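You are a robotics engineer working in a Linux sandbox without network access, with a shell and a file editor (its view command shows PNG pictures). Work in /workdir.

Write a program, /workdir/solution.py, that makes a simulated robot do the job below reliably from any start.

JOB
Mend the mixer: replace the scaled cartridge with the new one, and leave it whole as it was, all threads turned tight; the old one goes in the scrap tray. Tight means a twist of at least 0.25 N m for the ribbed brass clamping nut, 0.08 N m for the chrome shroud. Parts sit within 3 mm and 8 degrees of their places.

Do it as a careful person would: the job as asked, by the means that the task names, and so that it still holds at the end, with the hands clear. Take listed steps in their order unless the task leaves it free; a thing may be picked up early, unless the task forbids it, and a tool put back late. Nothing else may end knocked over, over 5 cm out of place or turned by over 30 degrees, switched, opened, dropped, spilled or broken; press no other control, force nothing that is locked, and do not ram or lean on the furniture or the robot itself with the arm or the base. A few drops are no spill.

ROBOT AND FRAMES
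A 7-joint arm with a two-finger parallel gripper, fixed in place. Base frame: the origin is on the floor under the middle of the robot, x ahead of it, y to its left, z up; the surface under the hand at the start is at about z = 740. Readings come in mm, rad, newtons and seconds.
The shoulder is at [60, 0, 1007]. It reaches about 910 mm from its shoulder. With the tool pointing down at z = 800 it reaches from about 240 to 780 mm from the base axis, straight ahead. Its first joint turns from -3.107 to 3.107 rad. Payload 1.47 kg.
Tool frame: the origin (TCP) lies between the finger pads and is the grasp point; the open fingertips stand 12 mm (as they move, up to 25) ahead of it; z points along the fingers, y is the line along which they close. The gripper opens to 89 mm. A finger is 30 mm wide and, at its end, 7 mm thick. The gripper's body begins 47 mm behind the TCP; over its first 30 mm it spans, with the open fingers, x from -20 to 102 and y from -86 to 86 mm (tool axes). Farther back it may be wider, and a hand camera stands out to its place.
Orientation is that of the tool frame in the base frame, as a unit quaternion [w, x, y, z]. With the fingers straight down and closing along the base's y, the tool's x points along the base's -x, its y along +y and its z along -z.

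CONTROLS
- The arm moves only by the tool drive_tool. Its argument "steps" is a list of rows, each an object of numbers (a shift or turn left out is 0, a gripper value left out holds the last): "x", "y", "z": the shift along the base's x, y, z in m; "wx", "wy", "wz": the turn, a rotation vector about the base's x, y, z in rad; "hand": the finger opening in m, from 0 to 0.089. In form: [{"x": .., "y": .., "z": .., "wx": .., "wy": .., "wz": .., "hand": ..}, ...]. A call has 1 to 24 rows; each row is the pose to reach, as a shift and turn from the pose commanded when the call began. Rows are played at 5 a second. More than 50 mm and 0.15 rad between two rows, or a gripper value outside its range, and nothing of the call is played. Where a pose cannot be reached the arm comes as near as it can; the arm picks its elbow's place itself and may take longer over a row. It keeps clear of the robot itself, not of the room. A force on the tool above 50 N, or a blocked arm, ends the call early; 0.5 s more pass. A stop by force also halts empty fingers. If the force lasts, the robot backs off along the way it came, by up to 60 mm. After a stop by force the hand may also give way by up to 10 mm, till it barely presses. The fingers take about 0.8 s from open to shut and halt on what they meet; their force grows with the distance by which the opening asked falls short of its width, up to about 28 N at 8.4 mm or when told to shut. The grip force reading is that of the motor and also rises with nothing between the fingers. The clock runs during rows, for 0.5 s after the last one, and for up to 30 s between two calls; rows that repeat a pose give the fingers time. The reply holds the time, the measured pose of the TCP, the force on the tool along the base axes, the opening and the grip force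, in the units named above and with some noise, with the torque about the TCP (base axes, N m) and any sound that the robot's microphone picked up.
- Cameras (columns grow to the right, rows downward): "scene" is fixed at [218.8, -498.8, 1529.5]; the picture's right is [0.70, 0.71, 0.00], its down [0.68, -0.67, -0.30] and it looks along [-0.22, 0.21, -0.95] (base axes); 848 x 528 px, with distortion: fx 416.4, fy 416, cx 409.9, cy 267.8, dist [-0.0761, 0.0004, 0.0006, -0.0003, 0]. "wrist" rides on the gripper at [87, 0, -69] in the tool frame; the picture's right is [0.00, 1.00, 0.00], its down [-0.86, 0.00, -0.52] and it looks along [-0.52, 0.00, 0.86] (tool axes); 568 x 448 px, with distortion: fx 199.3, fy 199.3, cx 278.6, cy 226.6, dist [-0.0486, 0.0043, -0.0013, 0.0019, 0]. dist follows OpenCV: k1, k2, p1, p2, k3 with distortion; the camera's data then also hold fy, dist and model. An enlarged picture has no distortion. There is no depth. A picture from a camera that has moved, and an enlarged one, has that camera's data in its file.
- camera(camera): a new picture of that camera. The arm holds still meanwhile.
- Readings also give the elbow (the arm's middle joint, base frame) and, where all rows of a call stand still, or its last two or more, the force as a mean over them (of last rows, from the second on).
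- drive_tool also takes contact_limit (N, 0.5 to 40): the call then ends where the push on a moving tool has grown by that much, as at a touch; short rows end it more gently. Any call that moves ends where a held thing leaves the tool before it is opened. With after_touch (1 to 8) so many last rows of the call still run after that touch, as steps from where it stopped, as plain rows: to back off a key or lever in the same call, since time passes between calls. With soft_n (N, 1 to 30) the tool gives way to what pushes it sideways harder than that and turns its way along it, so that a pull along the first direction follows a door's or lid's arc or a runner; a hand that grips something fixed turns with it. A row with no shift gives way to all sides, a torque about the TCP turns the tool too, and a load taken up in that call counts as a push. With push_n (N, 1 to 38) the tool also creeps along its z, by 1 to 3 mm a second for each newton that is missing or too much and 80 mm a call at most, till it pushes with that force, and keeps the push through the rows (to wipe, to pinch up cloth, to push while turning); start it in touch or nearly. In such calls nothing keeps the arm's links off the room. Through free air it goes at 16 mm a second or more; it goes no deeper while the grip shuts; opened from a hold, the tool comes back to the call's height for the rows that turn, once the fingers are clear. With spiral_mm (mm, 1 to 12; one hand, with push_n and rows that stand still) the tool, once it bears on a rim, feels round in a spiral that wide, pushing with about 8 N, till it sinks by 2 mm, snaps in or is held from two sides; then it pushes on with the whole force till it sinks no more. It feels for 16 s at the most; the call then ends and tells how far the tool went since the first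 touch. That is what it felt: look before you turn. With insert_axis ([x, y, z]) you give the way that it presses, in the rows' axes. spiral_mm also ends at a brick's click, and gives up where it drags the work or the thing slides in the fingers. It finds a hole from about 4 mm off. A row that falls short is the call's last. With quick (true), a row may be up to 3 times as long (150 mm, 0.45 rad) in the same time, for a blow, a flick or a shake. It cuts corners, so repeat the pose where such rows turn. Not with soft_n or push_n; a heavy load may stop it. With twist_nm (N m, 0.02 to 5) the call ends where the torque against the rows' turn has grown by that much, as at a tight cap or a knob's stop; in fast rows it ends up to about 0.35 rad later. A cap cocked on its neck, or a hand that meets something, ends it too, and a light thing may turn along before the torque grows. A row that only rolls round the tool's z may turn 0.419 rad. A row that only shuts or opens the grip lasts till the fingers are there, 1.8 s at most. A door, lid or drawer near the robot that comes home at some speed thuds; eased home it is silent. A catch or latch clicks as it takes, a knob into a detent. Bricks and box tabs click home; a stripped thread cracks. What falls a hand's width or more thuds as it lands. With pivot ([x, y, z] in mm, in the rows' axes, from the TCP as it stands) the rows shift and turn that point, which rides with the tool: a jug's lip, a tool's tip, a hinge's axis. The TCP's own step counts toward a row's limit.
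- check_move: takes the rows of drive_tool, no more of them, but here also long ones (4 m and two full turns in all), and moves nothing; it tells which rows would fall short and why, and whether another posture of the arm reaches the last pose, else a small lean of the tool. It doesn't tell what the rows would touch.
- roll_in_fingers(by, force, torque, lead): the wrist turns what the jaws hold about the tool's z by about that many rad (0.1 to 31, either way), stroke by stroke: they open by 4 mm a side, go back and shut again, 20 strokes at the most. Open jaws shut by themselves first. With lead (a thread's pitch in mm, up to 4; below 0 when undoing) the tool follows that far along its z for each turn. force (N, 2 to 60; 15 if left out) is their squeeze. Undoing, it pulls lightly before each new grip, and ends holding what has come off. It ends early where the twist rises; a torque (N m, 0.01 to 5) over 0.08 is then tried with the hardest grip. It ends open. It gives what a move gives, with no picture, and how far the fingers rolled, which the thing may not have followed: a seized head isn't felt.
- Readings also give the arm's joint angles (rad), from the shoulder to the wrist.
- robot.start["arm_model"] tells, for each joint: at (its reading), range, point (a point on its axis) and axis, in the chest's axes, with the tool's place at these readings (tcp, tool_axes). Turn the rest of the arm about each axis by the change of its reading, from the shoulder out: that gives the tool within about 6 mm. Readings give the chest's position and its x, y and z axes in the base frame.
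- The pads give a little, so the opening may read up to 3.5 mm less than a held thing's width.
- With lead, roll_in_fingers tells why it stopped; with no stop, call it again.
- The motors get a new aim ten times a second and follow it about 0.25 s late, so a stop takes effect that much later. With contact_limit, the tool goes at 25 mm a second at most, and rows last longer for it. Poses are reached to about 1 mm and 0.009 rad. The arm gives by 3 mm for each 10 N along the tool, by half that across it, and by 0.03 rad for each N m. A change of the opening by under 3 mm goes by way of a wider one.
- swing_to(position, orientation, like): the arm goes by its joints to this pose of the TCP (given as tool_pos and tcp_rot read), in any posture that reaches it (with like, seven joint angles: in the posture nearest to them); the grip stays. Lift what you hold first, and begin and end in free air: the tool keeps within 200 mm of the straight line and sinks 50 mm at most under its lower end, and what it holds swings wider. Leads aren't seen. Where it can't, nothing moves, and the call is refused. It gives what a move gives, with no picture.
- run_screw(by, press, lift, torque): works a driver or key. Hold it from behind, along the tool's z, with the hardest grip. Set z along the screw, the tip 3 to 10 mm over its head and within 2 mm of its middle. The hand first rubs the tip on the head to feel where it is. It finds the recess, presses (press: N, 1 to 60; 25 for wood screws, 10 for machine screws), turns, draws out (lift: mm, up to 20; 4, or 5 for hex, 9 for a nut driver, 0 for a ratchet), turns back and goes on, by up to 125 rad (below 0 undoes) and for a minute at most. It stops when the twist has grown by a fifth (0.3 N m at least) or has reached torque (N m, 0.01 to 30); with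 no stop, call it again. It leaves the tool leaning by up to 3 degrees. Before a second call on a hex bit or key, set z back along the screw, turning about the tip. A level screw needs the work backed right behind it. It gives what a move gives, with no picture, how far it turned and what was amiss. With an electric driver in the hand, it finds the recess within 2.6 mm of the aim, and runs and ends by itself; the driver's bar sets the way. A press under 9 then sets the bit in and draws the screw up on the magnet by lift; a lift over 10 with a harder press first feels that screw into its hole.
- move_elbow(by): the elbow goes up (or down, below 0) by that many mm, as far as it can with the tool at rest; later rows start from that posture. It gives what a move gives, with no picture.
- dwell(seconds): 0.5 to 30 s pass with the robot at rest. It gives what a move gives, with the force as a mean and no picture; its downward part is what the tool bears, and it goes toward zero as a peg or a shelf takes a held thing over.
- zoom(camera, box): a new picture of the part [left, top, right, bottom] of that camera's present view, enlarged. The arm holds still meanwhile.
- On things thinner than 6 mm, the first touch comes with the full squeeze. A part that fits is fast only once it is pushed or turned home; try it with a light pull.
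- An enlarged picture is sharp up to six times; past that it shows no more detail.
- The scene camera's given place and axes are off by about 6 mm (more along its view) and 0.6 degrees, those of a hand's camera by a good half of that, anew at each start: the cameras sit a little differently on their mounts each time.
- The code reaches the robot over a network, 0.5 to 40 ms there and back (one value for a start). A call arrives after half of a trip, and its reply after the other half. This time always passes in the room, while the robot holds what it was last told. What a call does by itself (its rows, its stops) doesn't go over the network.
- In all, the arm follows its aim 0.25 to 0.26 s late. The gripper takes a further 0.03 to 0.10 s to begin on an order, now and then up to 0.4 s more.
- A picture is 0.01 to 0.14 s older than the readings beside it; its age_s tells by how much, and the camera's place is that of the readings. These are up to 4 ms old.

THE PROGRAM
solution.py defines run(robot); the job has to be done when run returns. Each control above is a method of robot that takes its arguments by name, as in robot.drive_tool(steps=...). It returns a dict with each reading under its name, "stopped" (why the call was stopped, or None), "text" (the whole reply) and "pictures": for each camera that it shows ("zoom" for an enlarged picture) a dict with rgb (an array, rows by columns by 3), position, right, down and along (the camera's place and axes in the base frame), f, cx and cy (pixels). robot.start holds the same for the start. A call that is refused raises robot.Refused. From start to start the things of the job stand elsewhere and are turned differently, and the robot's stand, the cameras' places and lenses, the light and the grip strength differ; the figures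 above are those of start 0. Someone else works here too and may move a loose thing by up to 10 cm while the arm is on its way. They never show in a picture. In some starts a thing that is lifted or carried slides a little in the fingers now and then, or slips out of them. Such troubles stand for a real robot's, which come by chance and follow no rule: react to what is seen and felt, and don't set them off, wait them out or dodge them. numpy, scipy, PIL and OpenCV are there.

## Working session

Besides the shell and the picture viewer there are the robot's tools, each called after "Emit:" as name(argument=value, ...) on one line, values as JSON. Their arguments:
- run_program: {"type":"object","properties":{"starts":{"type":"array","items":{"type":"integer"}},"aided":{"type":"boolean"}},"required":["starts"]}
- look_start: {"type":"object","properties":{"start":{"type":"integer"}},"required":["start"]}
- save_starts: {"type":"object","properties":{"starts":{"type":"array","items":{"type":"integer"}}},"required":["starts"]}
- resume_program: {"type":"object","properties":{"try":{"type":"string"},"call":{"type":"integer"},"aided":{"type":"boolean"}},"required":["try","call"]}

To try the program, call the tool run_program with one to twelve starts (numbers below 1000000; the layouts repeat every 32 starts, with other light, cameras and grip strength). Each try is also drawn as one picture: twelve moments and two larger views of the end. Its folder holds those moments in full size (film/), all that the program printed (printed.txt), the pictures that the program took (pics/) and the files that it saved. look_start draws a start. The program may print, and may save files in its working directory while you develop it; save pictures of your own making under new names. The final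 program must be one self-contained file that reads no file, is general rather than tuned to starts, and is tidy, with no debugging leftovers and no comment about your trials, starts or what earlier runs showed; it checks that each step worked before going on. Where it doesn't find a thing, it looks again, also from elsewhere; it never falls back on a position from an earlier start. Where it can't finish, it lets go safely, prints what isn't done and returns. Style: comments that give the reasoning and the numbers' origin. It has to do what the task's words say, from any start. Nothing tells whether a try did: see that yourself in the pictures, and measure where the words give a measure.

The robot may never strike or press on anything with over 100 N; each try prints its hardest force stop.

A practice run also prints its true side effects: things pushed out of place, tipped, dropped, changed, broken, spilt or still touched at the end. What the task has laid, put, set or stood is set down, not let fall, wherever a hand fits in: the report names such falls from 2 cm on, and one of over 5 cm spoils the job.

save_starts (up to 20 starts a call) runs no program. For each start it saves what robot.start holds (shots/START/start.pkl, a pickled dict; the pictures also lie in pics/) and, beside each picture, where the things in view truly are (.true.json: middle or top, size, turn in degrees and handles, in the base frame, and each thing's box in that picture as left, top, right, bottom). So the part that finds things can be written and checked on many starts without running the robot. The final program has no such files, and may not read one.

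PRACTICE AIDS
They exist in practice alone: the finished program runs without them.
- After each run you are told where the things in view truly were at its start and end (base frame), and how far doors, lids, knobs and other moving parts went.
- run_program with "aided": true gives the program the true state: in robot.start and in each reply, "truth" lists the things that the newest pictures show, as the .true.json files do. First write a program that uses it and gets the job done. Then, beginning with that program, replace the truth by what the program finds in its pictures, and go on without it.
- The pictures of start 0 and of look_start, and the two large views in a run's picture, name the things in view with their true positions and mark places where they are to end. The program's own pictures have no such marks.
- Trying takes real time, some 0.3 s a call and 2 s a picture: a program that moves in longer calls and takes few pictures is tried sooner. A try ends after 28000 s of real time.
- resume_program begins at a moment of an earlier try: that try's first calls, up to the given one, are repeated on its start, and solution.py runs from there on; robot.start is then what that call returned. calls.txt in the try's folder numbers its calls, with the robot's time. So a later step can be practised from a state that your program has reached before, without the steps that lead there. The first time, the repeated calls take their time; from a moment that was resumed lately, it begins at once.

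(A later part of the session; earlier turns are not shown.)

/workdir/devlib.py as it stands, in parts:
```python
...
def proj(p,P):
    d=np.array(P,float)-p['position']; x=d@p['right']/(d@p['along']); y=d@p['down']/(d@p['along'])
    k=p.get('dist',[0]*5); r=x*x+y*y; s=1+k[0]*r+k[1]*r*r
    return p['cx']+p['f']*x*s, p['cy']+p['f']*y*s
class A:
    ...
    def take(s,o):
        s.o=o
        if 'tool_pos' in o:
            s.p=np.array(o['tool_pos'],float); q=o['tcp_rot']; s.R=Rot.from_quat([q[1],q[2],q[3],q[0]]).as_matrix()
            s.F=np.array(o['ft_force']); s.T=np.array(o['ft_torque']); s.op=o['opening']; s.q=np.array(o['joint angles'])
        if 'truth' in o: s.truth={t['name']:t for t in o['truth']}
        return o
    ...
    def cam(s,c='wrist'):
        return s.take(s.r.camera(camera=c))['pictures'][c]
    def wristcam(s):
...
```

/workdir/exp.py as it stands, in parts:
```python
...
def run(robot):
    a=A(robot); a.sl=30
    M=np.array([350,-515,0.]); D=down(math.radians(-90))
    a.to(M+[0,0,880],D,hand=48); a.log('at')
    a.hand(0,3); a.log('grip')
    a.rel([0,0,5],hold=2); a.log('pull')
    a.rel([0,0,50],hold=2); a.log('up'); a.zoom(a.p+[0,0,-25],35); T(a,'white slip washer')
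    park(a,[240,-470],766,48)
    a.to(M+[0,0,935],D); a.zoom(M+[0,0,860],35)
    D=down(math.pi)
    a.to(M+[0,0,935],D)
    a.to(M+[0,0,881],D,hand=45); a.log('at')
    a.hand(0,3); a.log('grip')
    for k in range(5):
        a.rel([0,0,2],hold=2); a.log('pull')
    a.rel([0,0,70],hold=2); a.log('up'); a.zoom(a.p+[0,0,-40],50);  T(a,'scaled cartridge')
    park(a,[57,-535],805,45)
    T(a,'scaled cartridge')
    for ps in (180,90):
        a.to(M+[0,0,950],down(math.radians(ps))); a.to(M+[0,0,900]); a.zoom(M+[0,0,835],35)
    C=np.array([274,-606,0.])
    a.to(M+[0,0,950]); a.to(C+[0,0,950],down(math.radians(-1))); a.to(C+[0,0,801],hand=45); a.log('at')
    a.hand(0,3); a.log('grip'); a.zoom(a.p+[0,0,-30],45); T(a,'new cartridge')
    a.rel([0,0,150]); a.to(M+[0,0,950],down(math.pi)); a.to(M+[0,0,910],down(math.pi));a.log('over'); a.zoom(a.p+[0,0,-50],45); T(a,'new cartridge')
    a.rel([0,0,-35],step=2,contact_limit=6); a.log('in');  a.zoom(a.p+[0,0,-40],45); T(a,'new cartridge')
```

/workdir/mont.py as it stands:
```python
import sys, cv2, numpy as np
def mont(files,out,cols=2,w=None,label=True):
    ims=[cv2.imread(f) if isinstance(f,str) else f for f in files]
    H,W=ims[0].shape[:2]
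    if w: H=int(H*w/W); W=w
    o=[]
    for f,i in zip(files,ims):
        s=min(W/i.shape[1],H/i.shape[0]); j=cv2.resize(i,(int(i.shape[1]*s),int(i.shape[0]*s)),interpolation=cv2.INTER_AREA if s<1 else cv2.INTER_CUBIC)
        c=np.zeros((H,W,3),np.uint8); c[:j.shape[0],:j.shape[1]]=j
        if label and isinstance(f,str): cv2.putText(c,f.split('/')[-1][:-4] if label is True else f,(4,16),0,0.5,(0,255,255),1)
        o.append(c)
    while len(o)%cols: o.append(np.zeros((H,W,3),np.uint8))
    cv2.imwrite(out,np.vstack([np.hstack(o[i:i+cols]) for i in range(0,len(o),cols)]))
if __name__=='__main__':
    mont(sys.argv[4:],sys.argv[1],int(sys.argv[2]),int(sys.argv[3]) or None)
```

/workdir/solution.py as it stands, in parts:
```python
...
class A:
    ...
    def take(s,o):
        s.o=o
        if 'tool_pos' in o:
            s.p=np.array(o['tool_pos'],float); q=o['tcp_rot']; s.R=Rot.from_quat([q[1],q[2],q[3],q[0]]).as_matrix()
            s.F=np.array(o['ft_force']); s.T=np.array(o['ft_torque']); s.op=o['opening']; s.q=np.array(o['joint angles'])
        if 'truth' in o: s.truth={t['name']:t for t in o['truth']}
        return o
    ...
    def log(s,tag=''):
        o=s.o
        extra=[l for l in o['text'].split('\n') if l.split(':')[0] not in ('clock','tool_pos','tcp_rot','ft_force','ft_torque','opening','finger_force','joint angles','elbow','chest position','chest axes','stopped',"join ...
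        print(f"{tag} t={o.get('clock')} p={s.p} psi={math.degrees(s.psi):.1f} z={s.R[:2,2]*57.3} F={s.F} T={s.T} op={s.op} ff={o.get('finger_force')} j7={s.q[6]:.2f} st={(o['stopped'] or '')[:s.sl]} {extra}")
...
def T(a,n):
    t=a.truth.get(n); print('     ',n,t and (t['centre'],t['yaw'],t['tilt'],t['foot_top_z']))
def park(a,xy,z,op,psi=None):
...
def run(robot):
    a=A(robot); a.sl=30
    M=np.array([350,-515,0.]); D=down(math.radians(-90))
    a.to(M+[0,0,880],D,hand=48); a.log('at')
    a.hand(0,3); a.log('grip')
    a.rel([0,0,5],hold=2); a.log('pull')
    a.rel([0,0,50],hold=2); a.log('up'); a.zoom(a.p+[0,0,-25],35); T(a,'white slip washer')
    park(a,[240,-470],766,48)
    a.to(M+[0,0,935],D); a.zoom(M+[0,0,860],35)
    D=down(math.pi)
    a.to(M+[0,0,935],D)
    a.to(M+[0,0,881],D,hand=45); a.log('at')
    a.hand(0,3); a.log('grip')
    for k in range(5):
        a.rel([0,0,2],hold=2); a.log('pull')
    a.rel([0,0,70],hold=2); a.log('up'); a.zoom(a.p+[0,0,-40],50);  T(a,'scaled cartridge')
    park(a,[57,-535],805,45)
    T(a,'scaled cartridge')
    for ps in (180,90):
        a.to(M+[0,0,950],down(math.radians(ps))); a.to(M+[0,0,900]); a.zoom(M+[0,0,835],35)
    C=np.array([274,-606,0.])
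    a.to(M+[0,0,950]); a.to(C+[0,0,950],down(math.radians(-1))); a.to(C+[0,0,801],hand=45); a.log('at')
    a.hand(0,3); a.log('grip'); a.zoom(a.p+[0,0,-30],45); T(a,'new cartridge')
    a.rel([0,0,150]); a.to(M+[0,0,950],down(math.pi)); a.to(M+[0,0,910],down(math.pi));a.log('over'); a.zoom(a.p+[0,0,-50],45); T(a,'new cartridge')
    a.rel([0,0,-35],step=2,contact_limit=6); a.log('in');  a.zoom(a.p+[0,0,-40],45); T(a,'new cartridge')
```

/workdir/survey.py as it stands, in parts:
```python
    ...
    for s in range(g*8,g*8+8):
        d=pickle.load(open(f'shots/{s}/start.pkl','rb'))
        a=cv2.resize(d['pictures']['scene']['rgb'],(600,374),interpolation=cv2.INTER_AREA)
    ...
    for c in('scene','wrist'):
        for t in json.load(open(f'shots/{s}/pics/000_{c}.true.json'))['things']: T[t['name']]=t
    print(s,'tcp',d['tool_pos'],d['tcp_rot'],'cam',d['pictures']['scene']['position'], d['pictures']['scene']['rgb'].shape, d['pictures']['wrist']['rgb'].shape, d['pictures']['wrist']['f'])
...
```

View /workdir/v/a.png

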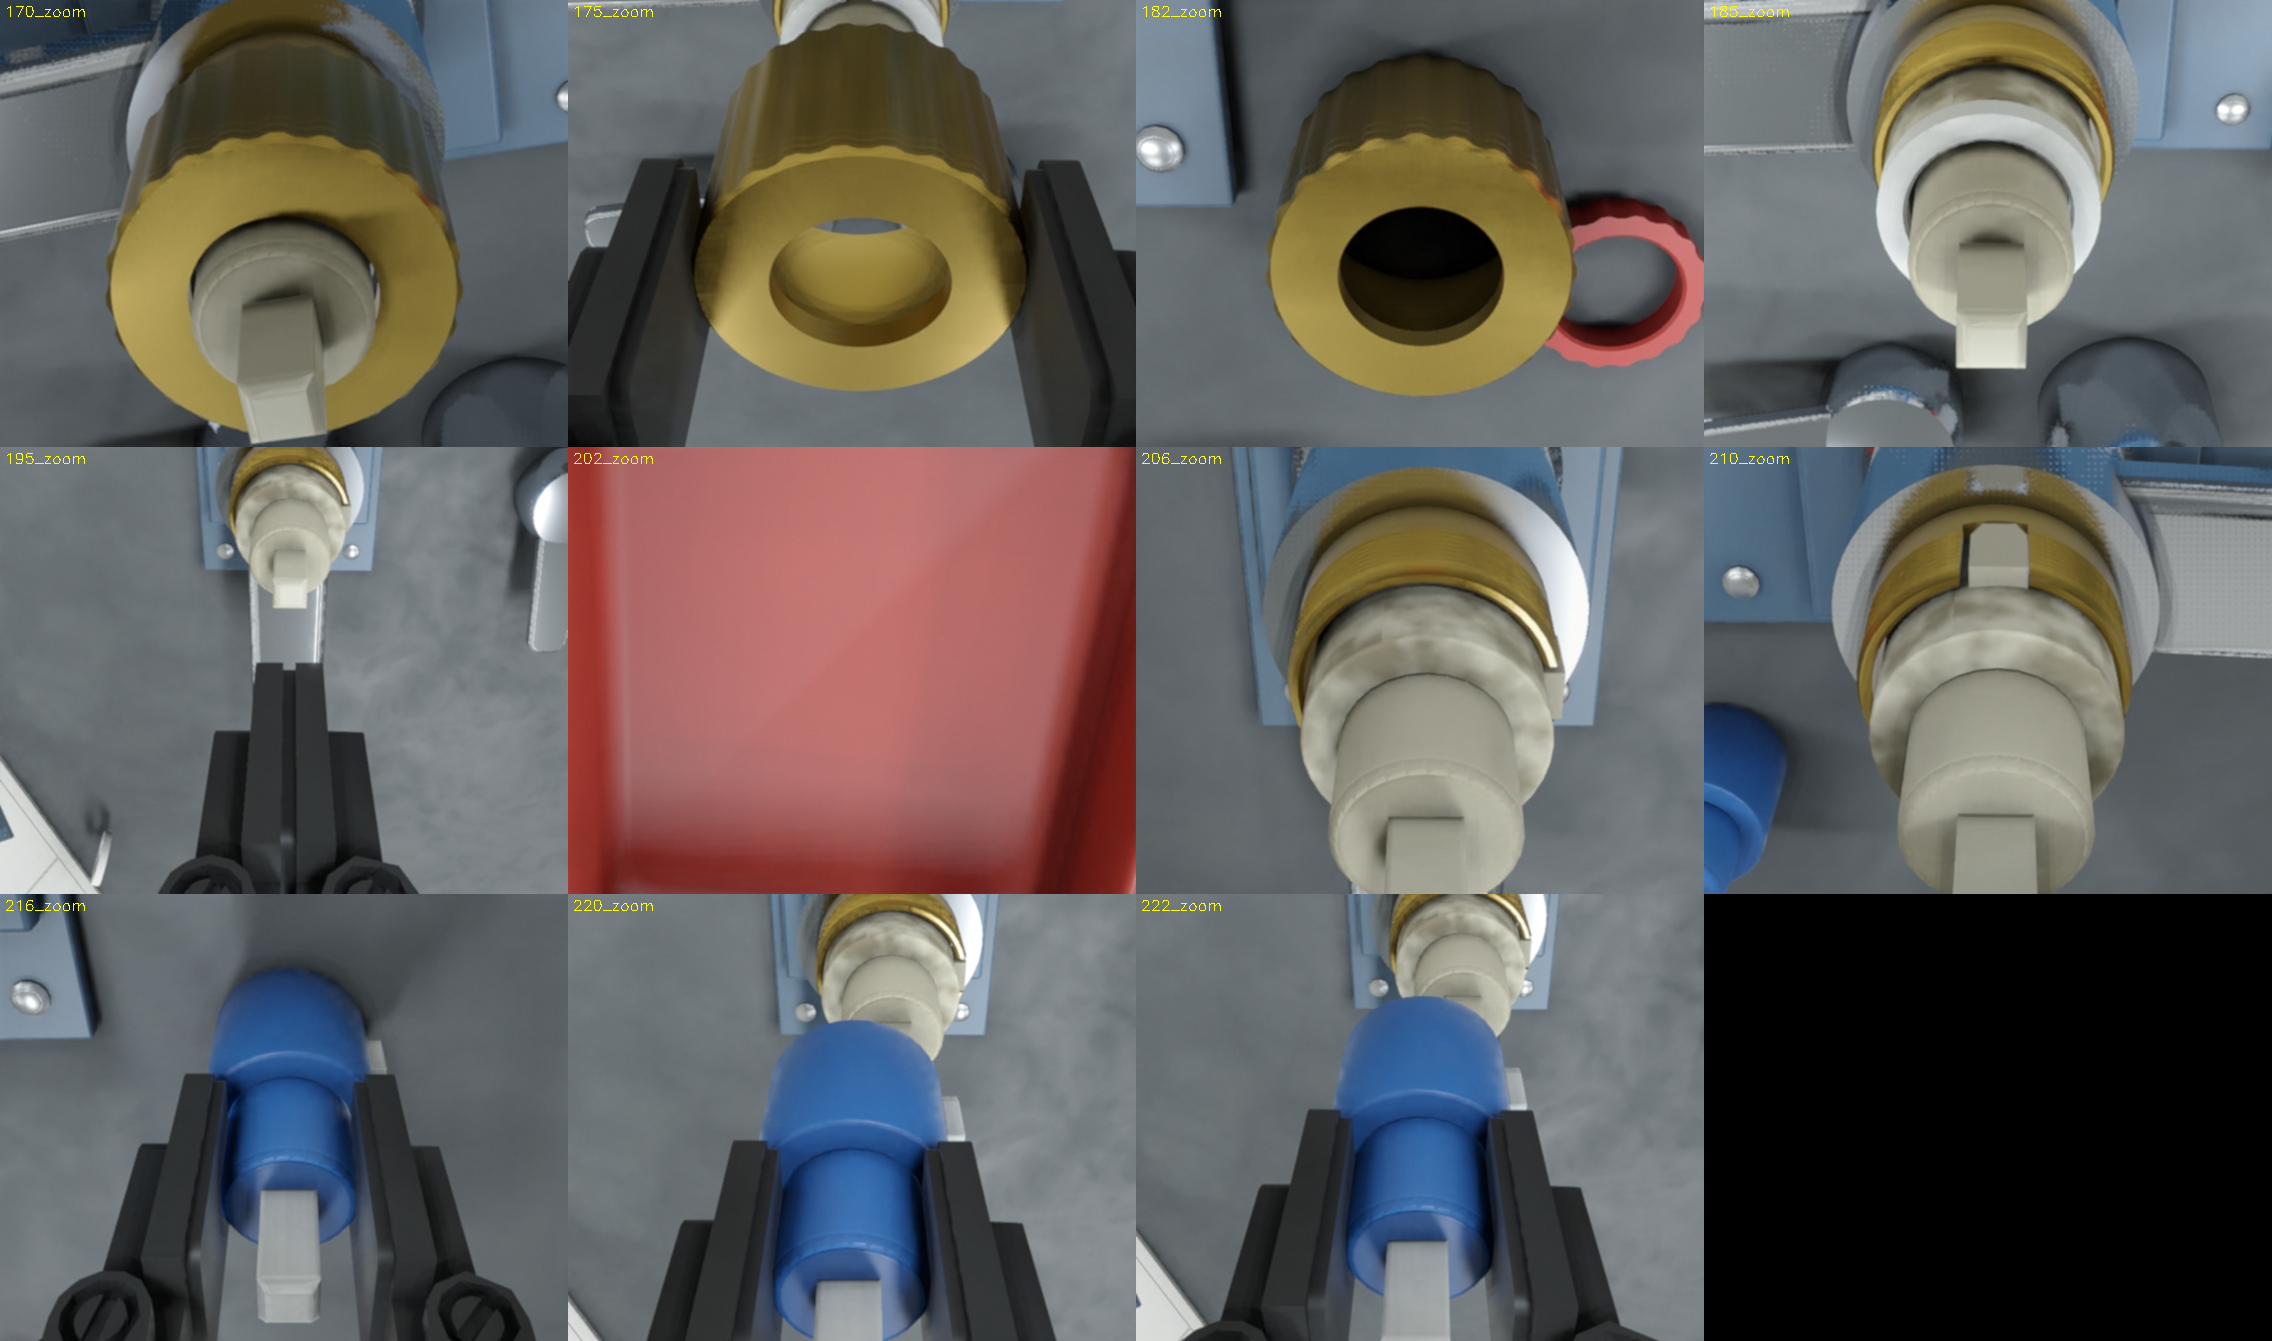

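```bash
cd /workdir
cat > lay.py <<'E'
import pickle, json, numpy as np, cv2, math
from mont import mont
def project(p,P):
    d=P-p['position']; z=d@p['along']; x=d@p['right']/z; y=d@p['down']/z
    k=p['dist']; r=x*x+y*y; s=1+k[0]*r+k[1]*r*r
    u=p['cx']+p['f']*(x*s+2*k[2]*x*y+k[3]*(r+2*x*x)); v=p['cy']+p['fy']*(y*s+k[2]*(r+2*y*y)+2*k[3]*x*y)
    bad=(z<1)|(r>3.6); u[bad]=-1; v[bad]=-1
    return u,v
ims=[]
for s in range(32):
    d=pickle.load(open(f'shots/{s}/start.pkl','rb'))
    T={}
    for c in('scene','wrist'):
        for t in json.load(open(f'shots/{s}/pics/000_{c}.true.json'))['things']: T[t['name']]=t
    M=np.array(T['chrome shroud']['centre'][:2]); a=math.radians(T['chrome shroud']['yaw']+180); R=np.array([[math.cos(a),-math.sin(a)],[math.sin(a),math.cos(a)]])
    f=lambda p:np.round(R.T@(np.array(p[:2])-M)).astype(int)
    C=T['new cartridge']['centre']; S=T.get('scrap',{}).get('top'); L=T.get('leaflet')
    print(s,'sh',f([60,0]),'tcp',f(d['tool_pos']),'cart',f(C),round(math.hypot(C[0]-60,C[1])),'tray',S and (f(S),round(math.hypot(S[0]-60,S[1]))), L and f(L['centre']))
    if s in (0,2,5,12,15,18,20,23,25,28,7,13):
        g=np.stack(np.meshgrid(np.arange(-700,700,3.),np.arange(500,-600,-3.)),-1)@R.T+M
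        P=np.concatenate([g,np.full(g.shape[:2]+(1,),740.)],-1)
        u,v=project(d['pictures']['scene'],P)
        im=cv2.remap(d['pictures']['scene']['rgb'],u.astype('f4'),v.astype('f4'),1)[...,::-1].copy()
        for k in range(-600,601,200):
            for j in range(-400,401,200): cv2.drawMarker(im,(int((k+700)/3),int((500-j)/3)),(0,255,255),0,5)
        cv2.putText(im,str(s),(5,20),0,.7,(0,255,255),2); ims.append(im)
mont(ims,'v/a.png',4)
E
python3 lay.py
```

```text
0 sh [-190  515] tcp [-365  166] cart [-180  -34] 549 tray (array([-210,   98]), 417) None
1 sh [-42 622] tcp [108 209] cart [-98 -31] 656 tray (array([-251,  -29]), 684) None
2 sh [-290  515] tcp [-216   63] cart [-76 -91] 643 tray (array([-293,  -20]), 535) None
3 sh [-400  505] tcp [-468  115] cart [-181  150] 417 tray (array([-180,  -57]), 604) None
4 sh [192 573] tcp [318 226] cart [  3 -65] 665 tray (array([-246,   79]), 660) None
5 sh [-450  505] tcp [ -6 363] cart [-39 113] 568 tray (array([-241,  -38]), 582) None
6 sh [-350  555] tcp [-19 397] cart [  1 112] 565 tray (array([-205,   79]), 498) None
7 sh [-250  555] tcp [128 238] cart [  24 -110] 719 tray (array([-182,   37]), 522) None
8 sh [-107  573] tcp [ 17 148] cart [-141  -10] 584 tray (array([-270, -132]), 723) None
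9 sh [-350  505] tcp [-492  141] cart [-159  157] 397 tray (array([-289,  -99]), 607) None
10 sh [-250  555] tcp [-124  199] cart [-133   94] 476 tray (array([ -57, -146]), 727) None
11 sh [-300  505] tcp [-200  161] cart [-165  115] 413 tray (array([-289,  -55]), 560) None
12 sh [-340  515] tcp [-46 183] cart [-213   28] 503 tray (array([-260,  -86]), 606) None
13 sh [-190  615] tcp [ 92 288] cart [-137  -31] 648 tray (array([-267,  -36]), 656) None
14 sh [-400  505] tcp [-428  174] cart [-133   68] 512 tray (array([-242,  -80]), 606) None
15 sh [-257  573] tcp [ 22 276] cart [-132  -91] 675 tray (array([-211,   57]), 518) None
16 sh [-240  515] tcp [ 19 216] cart [-117   78] 454 tray (array([-303,   30]), 489) None
17 sh [-300  555] tcp [-381  185] cart [-106   37] 553 tray (array([-233,  -81]), 640) None
18 sh [-240  515] tcp [-318   23] cart [-142    0] 524 tray (array([-204, -133]), 649) None
19 sh [-350  555] tcp [-125  135] cart [42 73] 621 tray (array([-170,  -70]), 650) None
20 sh [-290  515] tcp [-101  174] cart [-84  65] 495 tray (array([-185,  -83]), 607) None
21 sh [-350  505] tcp [-56 301] cart [ 52 114] 561 tray (array([-259, -101]), 613) None
22 sh [-290  515] tcp [-156  106] cart [ -9 108] 495 tray (array([-128,  119]), 428) None
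23 sh [-307  573] tcp [-113  218] cart [ -19 -108] 739 tray (array([-177,   83]), 507) None
24 sh [-350  555] tcp [ 73 327] cart [-41 188] 480 tray (array([-282,    8]), 551) None
25 sh [-250  605] tcp [ -6 190] cart [-135  -11] 627 tray (array([-265,   21]), 584) None
26 sh [-400  505] tcp [ 10 337] cart [  16 -154] 779 tray (array([-216,   55]), 486) None
27 sh [-300  555] tcp [-41 232] cart [  7 106] 544 tray (array([-147,  -89]), 662) None
28 sh [-390  565] tcp [-55 372] cart [-76 162] 511 tray (array([-199,  -69]), 662) None
29 sh [-450  505] tcp [-102  160] cart [-239  130] 430 tray (array([-266, -141]), 672) None
30 sh [-400  505] tcp [-423  170] cart [-198   90] 462 tray (array([-262,  -80]), 601) None
31 sh [-300  505] tcp [-13 202] cart [-105   10] 532 tray (array([-295,  -96]), 601) None
```

View /workdir/v/a.png

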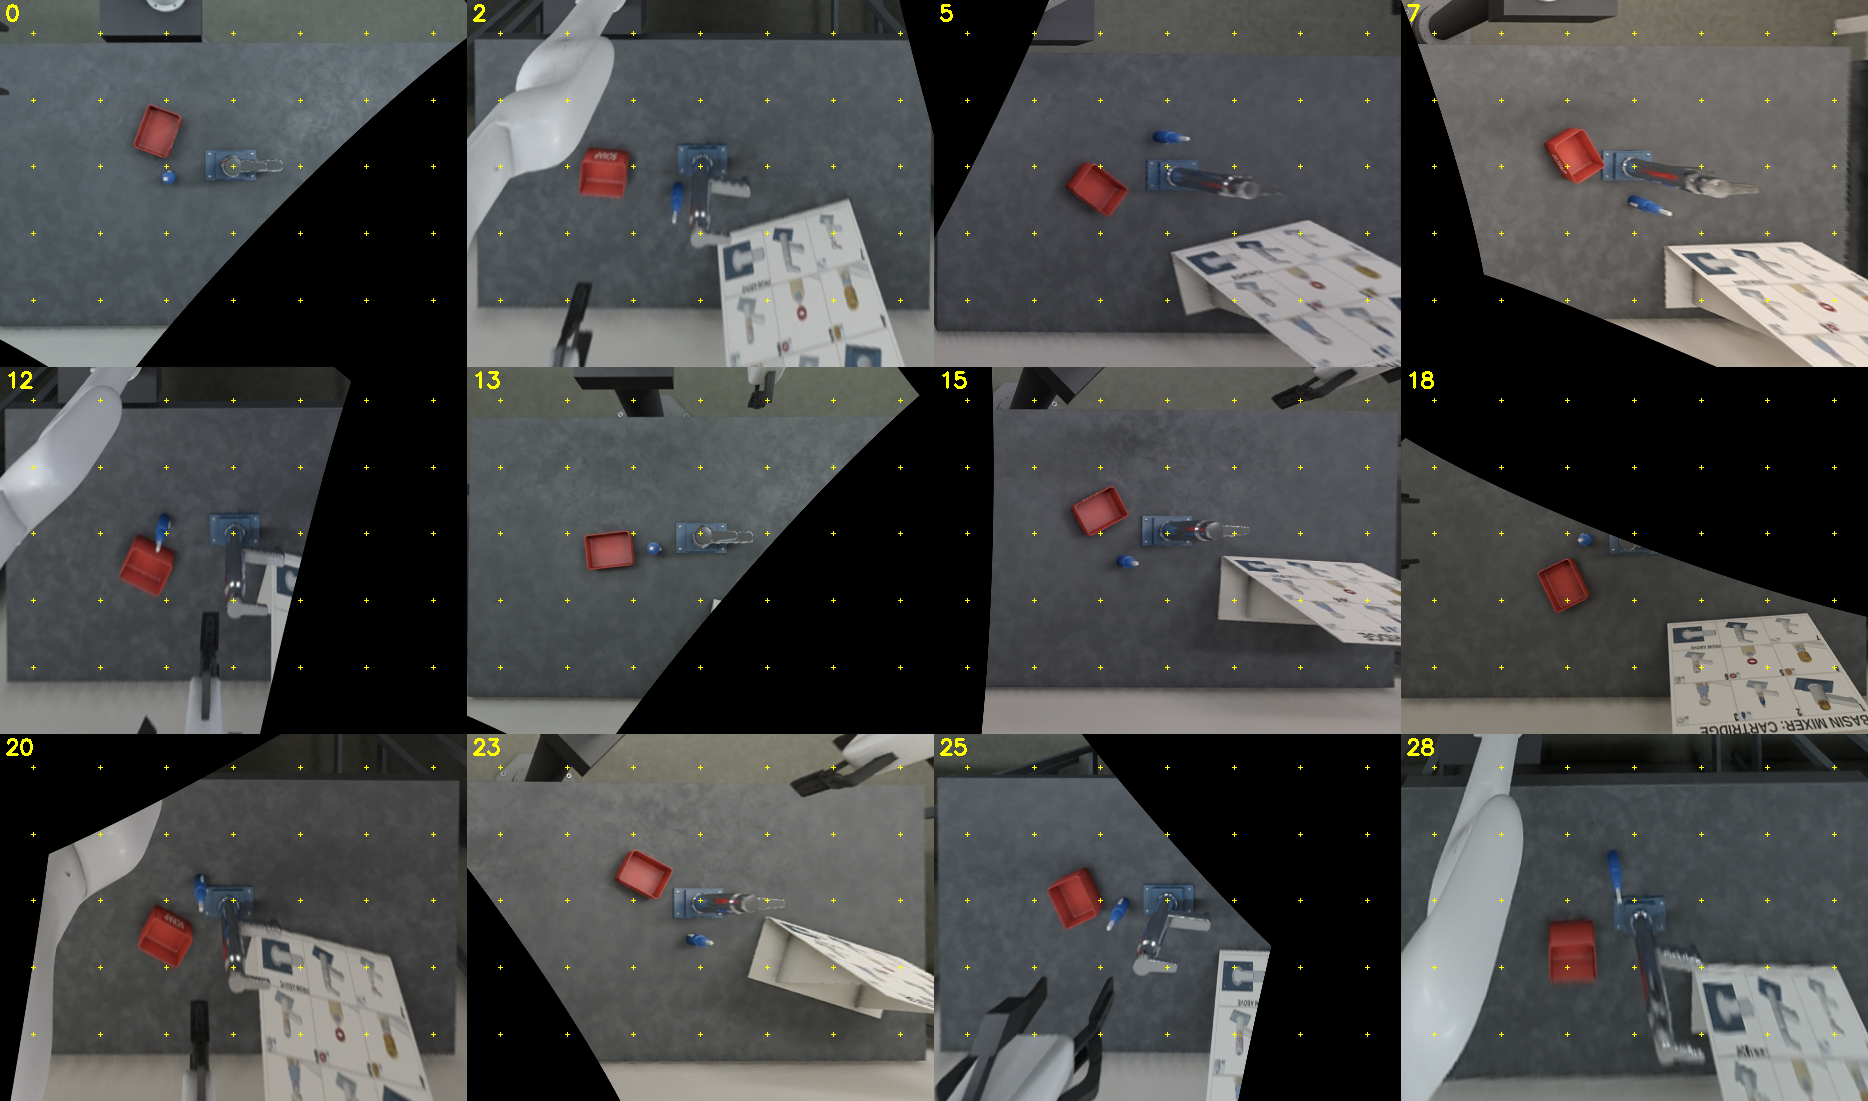

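```bash
cd /workdir
cat > aid1.py <<'E'
import math
import numpy as np, cv2
from scipy.spatial.transform import Rotation
np.set_printoptions(precision=1,suppress=True,linewidth=160)
SHOULDER=np.array([60.,0.])
def wrap(a): return (a+math.pi)%(2*math.pi)-math.pi
def unit(a): return np.array([math.cos(a),math.sin(a)])
def bearing(v): return math.atan2(v[1],v[0])
def hand_axes(psi,lean=0.):
    c,s=math.cos(psi),math.sin(psi)
    return np.array([[c,s,0],[s,-c,0],[0,0,-1.]])@Rotation.from_rotvec([0,lean,0]).as_matrix()
def tips(op): return float(np.interp(op,[0,10,25,35,45,55,70,89],[24.4,25.3,25.1,24.8,23.6,22.1,19,12.6]))
class Fail(Exception): pass
class Arm:
    def __init__(s,robot):
        s.r=robot; s.truth={}; s.read(robot.start); s.lens=robot.start['pictures']['wrist']
    def read(s,o):
        s.o=o
        if 'tool_pos' in o:
            s.p=np.array(o['tool_pos'],float); q=o['tcp_rot']; s.R=Rotation.from_quat([q[1],q[2],q[3],q[0]]).as_matrix()
            s.F=np.array(o.get('mean force',o['ft_force'])); s.T=np.array(o['ft_torque']); s.op=o['opening']; s.q=np.array(o['joint angles'])
        if 'truth' in o: s.truth.update({t['name']:t for t in o['truth']}); s.fresh={t['name'] for t in o['truth']}
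        return o
    @property
    def psi(s): return bearing(s.R[:,1])+math.pi/2
    def log(s,tag='',n=None):
        o=s.o
        extra={k:v for k,v in o.items() if k not in ('clock','tool_pos','tcp_rot','ft_force','ft_torque','opening','finger_force','joint angles','elbow','chest position','chest axes','stopped',"joints allow a turn about the tool's z of",'text','truth','pictures','mean force')}
        t=s.truth.get(n) if n in s.fresh else None
        print(f"{tag} t={o.get('clock')} p={s.p} psi={math.degrees(wrap(s.psi)):.1f} F={s.F} Tz={s.T[2]} op={s.op} j7={s.q[6]:.1f} {(o['stopped'] or '')[:110]} {extra or ''}", (f"| {t['centre']} y{t['yaw']} t{t['tilt']} {t['foot_top_z']}" if t else ''))
    def play(s,rows,hand=None,**kw):
        st=[]
        for d,w in rows:
            r=dict(zip(('x','y','z','wx','wy','wz'),[float(v) for v in (*np.array(d)/1000,*w)]))
            if hand is not None: r['hand']=hand/1000
            st.append(r)
        return s.read(s.r.drive_tool(steps=st,**kw))
    def shift(s,d,step=40,hold=0,**kw):
        d=np.array(d,float); n=max(1,math.ceil(np.linalg.norm(d)/step))
        return s.play([(d*min(i,n)/n,(0,0,0)) for i in range(1,n+1+hold)],**kw)
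    def go(s,p,psi=None,lean=0.,hand=None,step=40):
        p=np.array(p,float)
        psi0=s.psi; psi=psi0 if psi is None else psi
        j7=s.q[6]+wrap(bearing(p[:2]-SHOULDER)-bearing(s.p[:2]-SHOULDER))
        turn=wrap(psi-psi0)
        if abs(j7-turn)>3.2 and abs(turn)>0.3: turn-=math.copysign(2*math.pi,turn)
        p0,R0=s.p.copy(),s.R.copy()
        rest=Rotation.from_matrix(R0.T@Rotation.from_rotvec([0,0,-turn]).as_matrix()@hand_axes(psi,lean)).as_rotvec()
        if np.linalg.norm(rest)<0.005 and abs(turn)<0.005: rest=rest*0; turn=0
        n=max(1,math.ceil(1.25*max(np.linalg.norm(p-p0)/step,(abs(turn)+np.linalg.norm(rest))/0.14)))
        u=np.arange(1,n+1)/n; u=u-0.25*np.sin(2*math.pi*u)/(2*math.pi)
        last=0.
        pose=lambda t:Rotation.from_rotvec([0,0,turn*t])*Rotation.from_matrix(R0)*Rotation.from_rotvec(rest*t)
        for i in range(0,n,20):
            part=u[i:i+20]
            o=s.play([((p-p0)*(t-last),(pose(t)*pose(last).inv()).as_rotvec()) for t in part],hand=hand)
            last=part[-1]
            if o['stopped']: s.log('STOP'); raise Fail(o['stopped'])
    def settle(s,p,psi=None,lean=0.,hand=None):
        psi=s.psi if psi is None else psi
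        s.go(p,psi,lean,hand)
        for k in range(3):
            if Rotation.from_matrix(hand_axes(psi,lean)@s.R.T).magnitude()<0.007: break
            s.go(p,psi,lean)
        for k in range(4):
            if np.linalg.norm(p-s.p)<0.4: break
            s.shift(p-s.p)
    def grip(s,mm,n=2): return s.play([((0,0,0),(0,0,0))]*n,hand=mm)
    def cam(s): return s.read(s.r.camera(camera='wrist'))['pictures']['wrist']
    def zoom(s,P,half):
        d=s.R.T@(np.array(P,float)-s.p)-[87,0,-69]; z=d@[-.517,0,.856]; x=d[1]/z; y=d@[-.856,0,-.517]/z
        L=s.lens; k=1+L['dist'][0]*(x*x+y*y); u=L['cx']+L['f']*x*k; v=L['cy']+L['f']*y*k; h=half*L['f']/z; w=h*568/448
        return s.read(s.r.zoom(camera='wrist',box=[int(max(0,u-w)),int(max(0,v-h)),int(min(568,u+w)),int(min(448,v+h))]))['pictures']['zoom']
Z=740
PARTS={ # name: width, seat foot z, height, tips above foot
 'chrome mixer lever':(43,875,28,2),'chrome shroud':(53,820.5,54,18),'red stop ring':(33,863,7,0.7),'ribbed brass clamping nut':(46,830,33,8),
 'white slip washer':(33,854,5,0.7),'scaled cartridge':(24,820,72,35.5),'new cartridge':(24,820,72,35.5)}
def run(robot):
    a=Arm(robot)
    try: job(a)
    except Fail as e: print('FAIL',e)
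def job(a):
    robot=a.r
    t=a.truth['chrome shroud']; M=np.array(t['centre'][:2]); L=math.radians(t['yaw']+180)
    P=lambda xy,z:np.array([xy[0],xy[1],z])
    W=lambda x,y:M+x*unit(L)+y*unit(L+math.pi/2)
    a.go(P(a.p[:2],1040)); a.go(P(W(-100,80),1040),L+math.pi); a.cam()
    for ps in (L+math.pi,L-math.pi/2,L):
        a.go(P(M,960),ps); a.cam(); a.zoom(P(M,770),100)
    print({n:(t.get('centre'),t['yaw'],t['size']) for n,t in a.truth.items() if n=='leaflet'})
    taken=[(a.truth['new cartridge']['centre'][:2],110),(a.truth['scrap']['top'][:2],140),(M,130),(W(100,0),130)]
    def spot():
        c=[W(x,y) for x in range(-400,300,10) for y in range(100,271,10)]
        c=[p for p in c if 330<np.linalg.norm(p-SHOULDER)<620 and all(np.linalg.norm(p-q)>r for q,r in taken)]
        p=min(c,key=lambda p:np.linalg.norm(p-M)); taken.append((p,95)); return p
    out=bearing(M-SHOULDER)
    def tcp(n,foot): w,_,h,up=PARTS[n]; return foot+up+tips(w)
    def show(n): a.zoom(a.p+[0,0,-30],45); a.log('  held',n)
    def park(n,xy,z=Z,psi=None):
        w=PARTS[n][0]
        a.go(P(xy,a.p[2]),psi); a.go(P(xy,tcp(n,z)+15),psi); show(n)
        a.shift((0,0,-20),step=2,contact_limit=2.5); a.log('  down',n)
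        a.grip(w+14); a.shift((0,0,45),hand=w+14); a.go(P(xy,850),hand=89); a.zoom(P(xy,755),60); a.log('  parked',n); a.go(P(xy,935))
    def take(n,psi,thread=None):
        w,foot,h,up=PARTS[n]
        a.go(P(M,935),psi); a.zoom(P(M,860),40); a.go(P(M,tcp(n,foot)+20),psi,hand=w+16); a.settle(P(M,tcp(n,foot)),psi); a.grip(0,3); a.log(n,n)
        if abs(a.op-w)>3: raise Fail('grip')
        if thread:
            for k in range(3):
                o=a.read(robot.roll_in_fingers(by=-thread,force=30,lead=-1.5,torque=1.)); a.log('  roll',n)
                if a.op<w+3: break
            else: raise Fail('thread')
        a.shift((0,0,6),step=3); a.go(P(M,tcp(n,900)),step=20); show(n)
    take('chrome mixer lever',L+math.pi); p=spot(); taken.append((p+60*unit(L),80)); park('chrome mixer lever',p)
    for n,th in (('chrome shroud',20),('red stop ring',0),('ribbed brass clamping nut',30),('white slip washer',0)):
        take(n,out,th); p=spot(); park(n,p,psi=bearing(p-SHOULDER))
    take('scaled cartridge',L+math.pi); p=np.array(a.truth['scrap']['top'][:2]); park('scaled cartridge',p,744,psi=bearing(p-SHOULDER))
    for ps in (L+math.pi,L):
        a.go(P(M,910),ps); a.zoom(P(M,835),35)
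    def pick(n,psi=None):
        w=PARTS[n][0]; t=a.truth[n]; p=np.array(t['centre'][:2])
        if 'lever' in n: psi=math.radians(t['yaw']); p=p+29*unit(psi)
        ps=bearing(p-SHOULDER) if psi is None else psi
        a.go(P(a.p[:2],935)); a.go(P(p,935),ps); a.go(P(p,850),ps); a.zoom(P(p,755),60)
        t=a.truth[n]; q=np.array(t['centre'][:2])+(29*unit(psi) if 'lever' in n else 0)
        if np.linalg.norm(q-p)>2: print('MOVED',n,p,q)
        p=q
        if 'cartridge' in n: p=p-1.5*unit(ps-math.pi/2)
        for k,d in enumerate((0,) if psi is not None else (-math.pi/2,0)):
            a.go(P(p,tcp(n,Z)+20),ps+d,hand=w+16); a.settle(P(p,tcp(n,Z)),ps+d); a.grip(0,3); a.log('pick '+n,n)
            if abs(a.op-w)>3: raise Fail('grip')
            p=p+a.R[:2,1]*(a.R[:2,1]@(a.p[:2]-p))
            if d: a.grip(w+16); a.shift((0,0,20))
        off=a.R.T@P(p-a.p[:2],0)
        a.shift((0,0,10),step=5); a.go(P(p,tcp(n,900))); show(n)
        return off
    def put(n,psi,off,lim=6):
        w,foot,h,up=PARTS[n]
        c=M-(hand_axes(psi)@off)[:2]
        a.go(P(c,tcp(n,900)),psi); a.settle(P(c,tcp(n,896 if 'new' not in n else 850)),psi); show(n)
        d=a.p[2]-tcp(n,foot)+4
        while d>0:
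            o=a.shift((0,0,-min(d,44)),step=2,contact_limit=lim); d-=44; a.log('  in',n)
            if o['stopped']: break
        print('   short by',a.p[2]-tcp(n,foot))
        return a.p[2]-tcp(n,foot)
    def spiral(n,f=10):
        a.play([((0,0,0),(0,0,0))]*3,push_n=f,spiral_mm=3); a.log('  spiral',n)
    def leave(n):
        a.grip(PARTS[n][0]+14); a.go(P(M,935),hand=PARTS[n][0]+14); a.zoom(P(M,860),40); a.log('  left',n)
    n='new cartridge'; off=pick(n,math.radians(a.truth[n]['yaw']))
    if put(n,L+math.pi,off)>2: spiral(n)
    a.play([((0,0,0),(0,0,0))]*5,push_n=15); a.log('  push',n); leave(n)
    n='white slip washer'; off=pick(n)
    if put(n,out,off,3)>2: spiral(n)
    leave(n)
    for n,tq in (('ribbed brass clamping nut',0.4),('red stop ring',0),('chrome shroud',0.15)):
        off=pick(n); r=put(n,out,off,4)
        if r>(8 if tq else 2): spiral(n)
        if tq:
            for k in range(3):
                o=a.read(robot.roll_in_fingers(by=31,force=25,lead=1.5,torque=tq)); a.log('  roll',n); print(o['stopped'])
                if o['stopped']: break
            a.grip(0,3); a.log('  regrip',n)
            for k in range(5):
                a.play([((0,0,0),(0,0,-0.004))]*3); a.log('  twist',n)
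                if abs(a.T[2])>tq: break
        leave(n)
    n='chrome mixer lever'; off=pick(n)
    if put(n,L+math.pi,off)>3: spiral(n)
    a.play([((0,0,0),(0,0,0))]*5,push_n=15); a.log('  push',n); leave(n)
    a.go(P(M,1000),hand=89); a.cam()
    for n,t in a.truth.items(): print(n,t.get('centre'),t['yaw'],t.get('tilt'),t.get('foot_top_z'))
E
cp aid1.py solution.py
```

```text
(no output)
```

Emit:
run_program(starts=[2,3,12], aided=true)

```text
start 2: the program ran to its end; ended at 384 s after 189 calls; force stops 0; side effects: none; picture: runs/010_start2/film.png
truly, at the start (base frame, mm): new cartridge middle [274.0, -606.0, 776.0], turned -1.0 degrees; chrome mixer lever middle [379.0, -515.0, 891.0], turned -180.0 degrees; chrome shroud middle [350.0, -515.0, 847.0], turned 180.0 degrees; scrap top [57.0, -535.0, 744.0], turned 175.0 degrees; scrap tray middle [57.0, -535.0, 757.0], turned 175.0 degrees
truly, at the end (base frame, mm): new cartridge middle [350.0, -514.0, 856.0], turned -179.0 degrees; white slip washer middle [496.0, -436.0, 742.0], turned 80.0 degrees; red stop ring middle [180.0, -415.0, 743.0], turned 166.0 degrees; chrome mixer lever middle [309.0, -405.0, 756.0], turned 180.0 degrees; ribbed brass clamping nut middle [350.0, -315.0, 756.0], turned -167.0 degrees; chrome shroud middle [421.0, -385.0, 767.0], turned -164.0 degrees; scaled cartridge middle [56.0, -536.0, 780.0], turned -91.0 degrees; scrap top [57.0, -535.0, 744.0], turned 175.0 degrees; leaflet middle [622.0, -788.0, 873.0], turned -164.0 degrees
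 much as was asked; the commanded pose now lies on the ro {'stopped in row 9': "the force on the tool changed by as much as was asked; the commanded pose now lies on the row's line, as far along as the tool got"} | [56.0, -536.0, 780.0] y-91.0 t1 [744.0, 816.0]
  parked t=None p=[  56.9 -535.4  849.6] psi=-90.0 F=[ 0.6  0.9 -0.3] Tz=0.03 op=88.8 j7=-0.1  {'3.41 times; it has an f, cx and cy of its own': ''} | [56.0, -536.0, 780.0] y-91.0 t0 [744.0, 816.0]
pick new cartridge t=333.4 p=[ 273.9 -604.4  801.2] psi=-1.1 F=[ 0.2 -0.3  0.7] Tz=0.0 op=24.3 j7=-1.2   | [274.0, -606.0, 776.0] y-1.0 t0 [740.0, 812.0]
  held t=None p=[ 273.2 -604.9  960.6] psi=-1.1 F=[ 0.  -0.8 -0.1] Tz=-0.02 op=24.3 j7=-1.2  {'3.15 times; it has an f, cx and cy of its own': ''} | [273.0, -606.0, 935.0] y-1.0 t1 [899.0, 971.0]
  held t=None p=[ 349.8 -515.4  911.2] psi=-179.7 F=[ 0.4 -0.3 -1. ] Tz=0.02 op=24.3 j7=1.9  {'3.16 times; it has an f, cx and cy of its own': ''} | [350.0, -514.0, 886.0] y-179.0 t0 [850.0, 922.0]
  in t=351.8 p=[ 350.1 -515.2  881.4] psi=-179.7 F=[0.1 0.2 0.1] Tz=0.01 op=24.3 j7=1.9 stopped in row 18: the force on the tool changed by as much as was asked; the commanded pose now lies on the r {'stopped in row 18': "the force on the tool changed by as much as was asked; the commanded pose now lies on the row's line, as far along as the tool got"} | [350.0, -514.0, 856.0] y-179.0 t0 [820.0, 892.0]
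   short by 0.7866666666666333
  push t=353.3 p=[ 350.2 -515.4  881.3] psi=-179.8 F=[-2.6  4.5 11.8] Tz=-0.01 op=24.3 j7=1.9   | [350.0, -514.0, 856.0] y-179.0 t0 [820.0, 892.0]
  left t=None p=[ 349.7 -515.2  925.1] psi=-179.7 F=[ 0.5  0.3 -0.7] Tz=0.0 op=37.3 j7=1.9  {'4.42 times; it has an f, cx and cy of its own': ''} | [350.0, -514.0, 856.0] y-179.0 t0 [820.0, 892.0]
pick white slip washer t=373.6 p=[ 522. -405.  766.] psi=-131.0 F=[ 0.   0.  -0.2] Tz=0.01 op=33.1 j7=1.4   | [522.0, -405.0, 743.0] y-161.0 t0 [741.0, 746.0]
pick white slip washer t=381.3 p=[ 521.9 -405.2  765.5] psi=-41.5 F=[0.1 0.1 0.1] Tz=-0.02 op=33.5 j7=-0.0   | [522.0, -405.0, 743.0] y-161.0 t0 [740.0, 745.0]
STOP t=384.0 p=[ 522.9 -403.8  919.4] psi=-41.5 F=[ 0.5 -0.2  1.6] Tz=0.01 op=0.0 j7=-0.0 stopped in row 5: the held thing left the tool; the commanded pose is now the measured one {'heard': 'thud', 'stopped in row 5': 'the held thing left the tool; the commanded pose is now the measured one'} 
FAIL stopped in row 5: the held thing left the tool; the commanded pose is now the measured one

start 3: the program ran to its end; ended at 282 s after 91 calls; force stops 0; side effects: none; picture: runs/010_start3/film.png
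truly, at the start (base frame, mm): new cartridge middle [415.0, 219.0, 776.0], turned 45.0 degrees; chrome mixer lever middle [565.0, 429.0, 891.0], turned -90.0 degrees; chrome shroud middle [565.0, 400.0, 847.0], turned -90.0 degrees; scrap top [622.0, 220.0, 744.0], turned -77.0 degrees
truly, at the end (base frame, mm): new cartridge middle [415.0, 219.0, 776.0], turned 45.0 degrees; white slip washer middle [564.0, 400.0, 856.0], turned -90.0 degrees; red stop ring middle [365.0, 401.0, 743.0], turned -75.0 degrees; chrome mixer lever middle [455.0, 359.0, 756.0], turned -90.0 degrees; ribbed brass clamping nut middle [565.0, 400.0, 851.0], turned 95.0 degrees; chrome shroud middle [434.0, 470.0, 767.0], turned -77.0 degrees; scaled cartridge middle [563.0, 400.0, 856.0], turned -90.0 degrees; scrap top [622.0, 220.0, 744.0], turned -77.0 degrees; scrap tray middle [622.0, 220.0, 757.0], turned -77.0 degrees; leaflet middle [897.0, 610.0, 873.0], turned -94.0 degrees
51.3 F=[ 0.3 -1.  -0.1] Tz=-0.01 op=53.5 j7=0.3 stopped in row 9: the force on the tool changed by as much as was asked; the commanded pose now lies on the ro {'stopped in row 9': "the force on the tool changed by as much as was asked; the commanded pose now lies on the row's line, as far along as the tool got"} | [434.0, 470.0, 767.0] y-77.0 t0 [740.0, 795.0]
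  parked t=None p=[435.7 469.7 849.7] psi=51.3 F=[-0.9 -0.2 -0.3] Tz=0.03 op=88.9 j7=0.2  {'3.41 times; it has an f, cx and cy of its own': ''} | [434.0, 470.0, 767.0] y-77.0 t0 [740.0, 794.0]
red stop ring t=111.3 p=[564.3 399.6 888.8] psi=38.2 F=[ 0.2 -0.1  0.1] Tz=0.0 op=33.6 j7=0.2   | [565.0, 400.0, 867.0] y-90.0 t0 [863.0, 870.0]
  held t=None p=[564.6 400.4 925.5] psi=38.2 F=[-1.2  0.2  0.2] Tz=-0.01 op=33.6 j7=0.2  {'3.15 times; it has an f, cx and cy of its own': ''} | [565.0, 401.0, 904.0] y-90.0 t0 [900.0, 907.0]
  held t=None p=[364.1 400.  779.5] psi=52.8 F=[0.3 1.3 0.2] Tz=-0.01 op=33.6 j7=0.3  {'3.15 times; it has an f, cx and cy of its own': ''} | [364.0, 400.0, 757.0] y-75.0 t0 [754.0, 761.0]
  down t=119.3 p=[365.2 400.8 765.6] psi=52.8 F=[ 0.5  0.2 -0.5] Tz=-0.01 op=33.6 j7=0.3 stopped in row 9: the force on the tool changed by as much as was asked; the commanded pose now lies on the ro {'stopped in row 9': "the force on the tool changed by as much as was asked; the commanded pose now lies on the row's line, as far along as the tool got"} | [365.0, 401.0, 744.0] y-75.0 t0 [740.0, 747.0]
  parked t=None p=[364.6 400.4 850.1] psi=52.7 F=[ 0.1 -0.1  0.8] Tz=0.02 op=88.8 j7=0.2  {'3.41 times; it has an f, cx and cy of its own': ''} | [365.0, 401.0, 743.0] y-75.0 t0 [740.0, 747.0]
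ribbed brass clamping nut t=131.7 p=[564.8 400.2 862.1] psi=38.6 F=[0.  1.4 0. ] Tz=0.08 op=47.5 j7=0.2   | [565.0, 400.0, 846.0] y-90.0 t0 [830.0, 863.0]
  roll t=197.4 p=[564.5 400.1 866. ] psi=-141.2 F=[-0.1 -0.   0.1] Tz=-0.02 op=70.5 j7=-2.8  {'fingers rolled': -15.708, 'strokes': 6} | [565.0, 400.0, 850.0] y91.0 t0 [834.0, 867.0]
  roll t=251.6 p=[565.  401.7 868.5] psi=83.1 F=[-0.4  0.  -0. ] Tz=-0.01 op=71.4 j7=-0.7 it turns too hard, or the strokes slip, at about 0.85 N m {'fingers rolled': -6.964, 'strokes': 5} | [565.0, 400.0, 851.0] y95.0 t0 [834.0, 867.0]
  roll t=281.7 p=[564.9 399.1 870.6] psi=110.5 F=[0.2 0.2 0.1] Tz=0.01 op=71.4 j7=-1.1 it turns too hard, or the strokes slip, at about 0.87 N m {'fingers rolled': -2.496, 'strokes': 4} | [565.0, 400.0, 851.0] y95.0 t0 [834.0, 867.0]
FAIL thread

start 12: the program ran to its end; ended at 692 s after 352 calls; force stops 0; side effects: none; picture: runs/010_start12/film.png
truly, at the start (base frame, mm): new cartridge middle [187.0, -487.0, 776.0], turned 89.0 degrees; chrome mixer lever middle [429.0, -515.0, 891.0], turned -180.0 degrees; chrome shroud middle [400.0, -515.0, 847.0], turned 180.0 degrees; scrap top [140.0, -601.0, 744.0], turned -26.0 degrees
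truly, at the end (base frame, mm): chrome mixer lever middle [430.0, -515.0, 891.0], turned -179.0 degrees; chrome shroud middle [400.0, -515.0, 847.0], turned -177.0 degrees; scaled cartridge middle [140.0, -600.0, 780.0], turned -82.0 degrees; scrap top [140.0, -601.0, 744.0], turned -26.0 degrees; scrap tray middle [140.0, -601.0, 757.0], turned -26.0 degrees; leaflet middle [689.0, -725.0, 873.0], turned 165.0 degrees
0.  0.1 0.1] Tz=0.0 op=53.0 j7=1.9   | [400.0, -515.0, 847.0] y-177.0 t0 [820.0, 875.0]
  twist t=662.9 p=[ 399.7 -515.2  860.8] psi=-177.6 F=[-0.1 -0.  -0.1] Tz=0.0 op=53.0 j7=1.9   | [400.0, -515.0, 847.0] y-177.0 t0 [820.0, 875.0]
  twist t=664.0 p=[ 399.7 -515.2  860.8] psi=-177.9 F=[-0.3  0.2 -0.3] Tz=0.18 op=53.0 j7=1.9   | [400.0, -515.0, 847.0] y-177.0 t0 [820.0, 875.0]
  left t=None p=[ 398.9 -515.4  935.6] psi=-177.9 F=[ 0.4  1.1 -0.2] Tz=-0.03 op=67.1 j7=1.9  {'4.69 times; it has an f, cx and cy of its own': ''} | [400.0, -515.0, 847.0] y-177.0 t0 [820.0, 875.0]
pick chrome mixer lever t=675.7 p=[ 327.9 -404.4  765.9] psi=179.9 F=[-0.2  0.4  1.6] Tz=0.04 op=43.4 j7=1.8   | [357.0, -404.0, 756.0] y180.0 t0 [740.0, 771.0]
  held t=None p=[ 330.2 -404.8  925.3] psi=179.9 F=[ 1.2  0.7 -0.4] Tz=0.04 op=43.4 j7=2.1  {'3.15 times; it has an f, cx and cy of its own': ''} | [359.0, -405.0, 915.0] y180.0 t0 [899.0, 931.0]
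  held t=None p=[ 398.9 -514.6  922.2] psi=179.9 F=[ 0.   0.4 -1.1] Tz=-0.01 op=43.4 j7=1.9  {'3.15 times; it has an f, cx and cy of its own': ''} | [428.0, -515.0, 912.0] y180.0 t0 [896.0, 928.0]
  in t=686.5 p=[ 400.  -515.2  902.4] psi=179.9 F=[ 0.2 -0.4  0.5] Tz=0.0 op=43.4 j7=1.9 stopped in row 13: the force on the tool changed by as much as was asked; the commanded pose now lies on the r {'stopped in row 13': "the force on the tool changed by as much as was asked; the commanded pose now lies on the row's line, as far along as the tool got"} | [429.0, -515.0, 892.0] y180.0 t0 [876.0, 908.0]
   short by 1.5599999999999454
  push t=688.1 p=[ 399.9 -515.3  902.3] psi=-179.9 F=[ 0.2  4.2 11.2] Tz=0.01 op=43.4 j7=1.9   | [429.0, -515.0, 892.0] y-180.0 t0 [876.0, 908.0]
  left t=None p=[ 399.1 -516.3  925.6] psi=180.0 F=[-0.4 -0.4  0. ] Tz=0.0 op=56.8 j7=1.9  {'4.46 times; it has an f, cx and cy of its own': ''} | [430.0, -515.0, 891.0] y-179.0 t2 [874.0, 908.0]
new cartridge [400.0, -514.0, 856.0] -177.0 0 [820.0, 892.0]
chrome mixer lever [430.0, -515.0, 891.0] -179.0 2 [874.0, 908.0]
chrome shroud [400.0, -515.0, 847.0] -177.0 0 [820.0, 875.0]
scrap None -26.0 None None
scrap tray [140.0, -601.0, 757.0] -26.0 0 [740.0, 775.0]
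leaflet [689.0, -725.0, 873.0] 165.0 0 [740.0, 1005.0]
red stop ring [401.0, -515.0, 866.0] -179.0 0 [863.0, 870.0]
scaled cartridge [140.0, -600.0, 780.0] -82.0 0 [744.0, 816.0]
ribbed brass clamping nut [400.0, -515.0, 846.0] -9.0 0 [830.0, 863.0]
white slip washer [401.0, -515.0, 856.0] -177.0 0 [854.0, 859.0]
```

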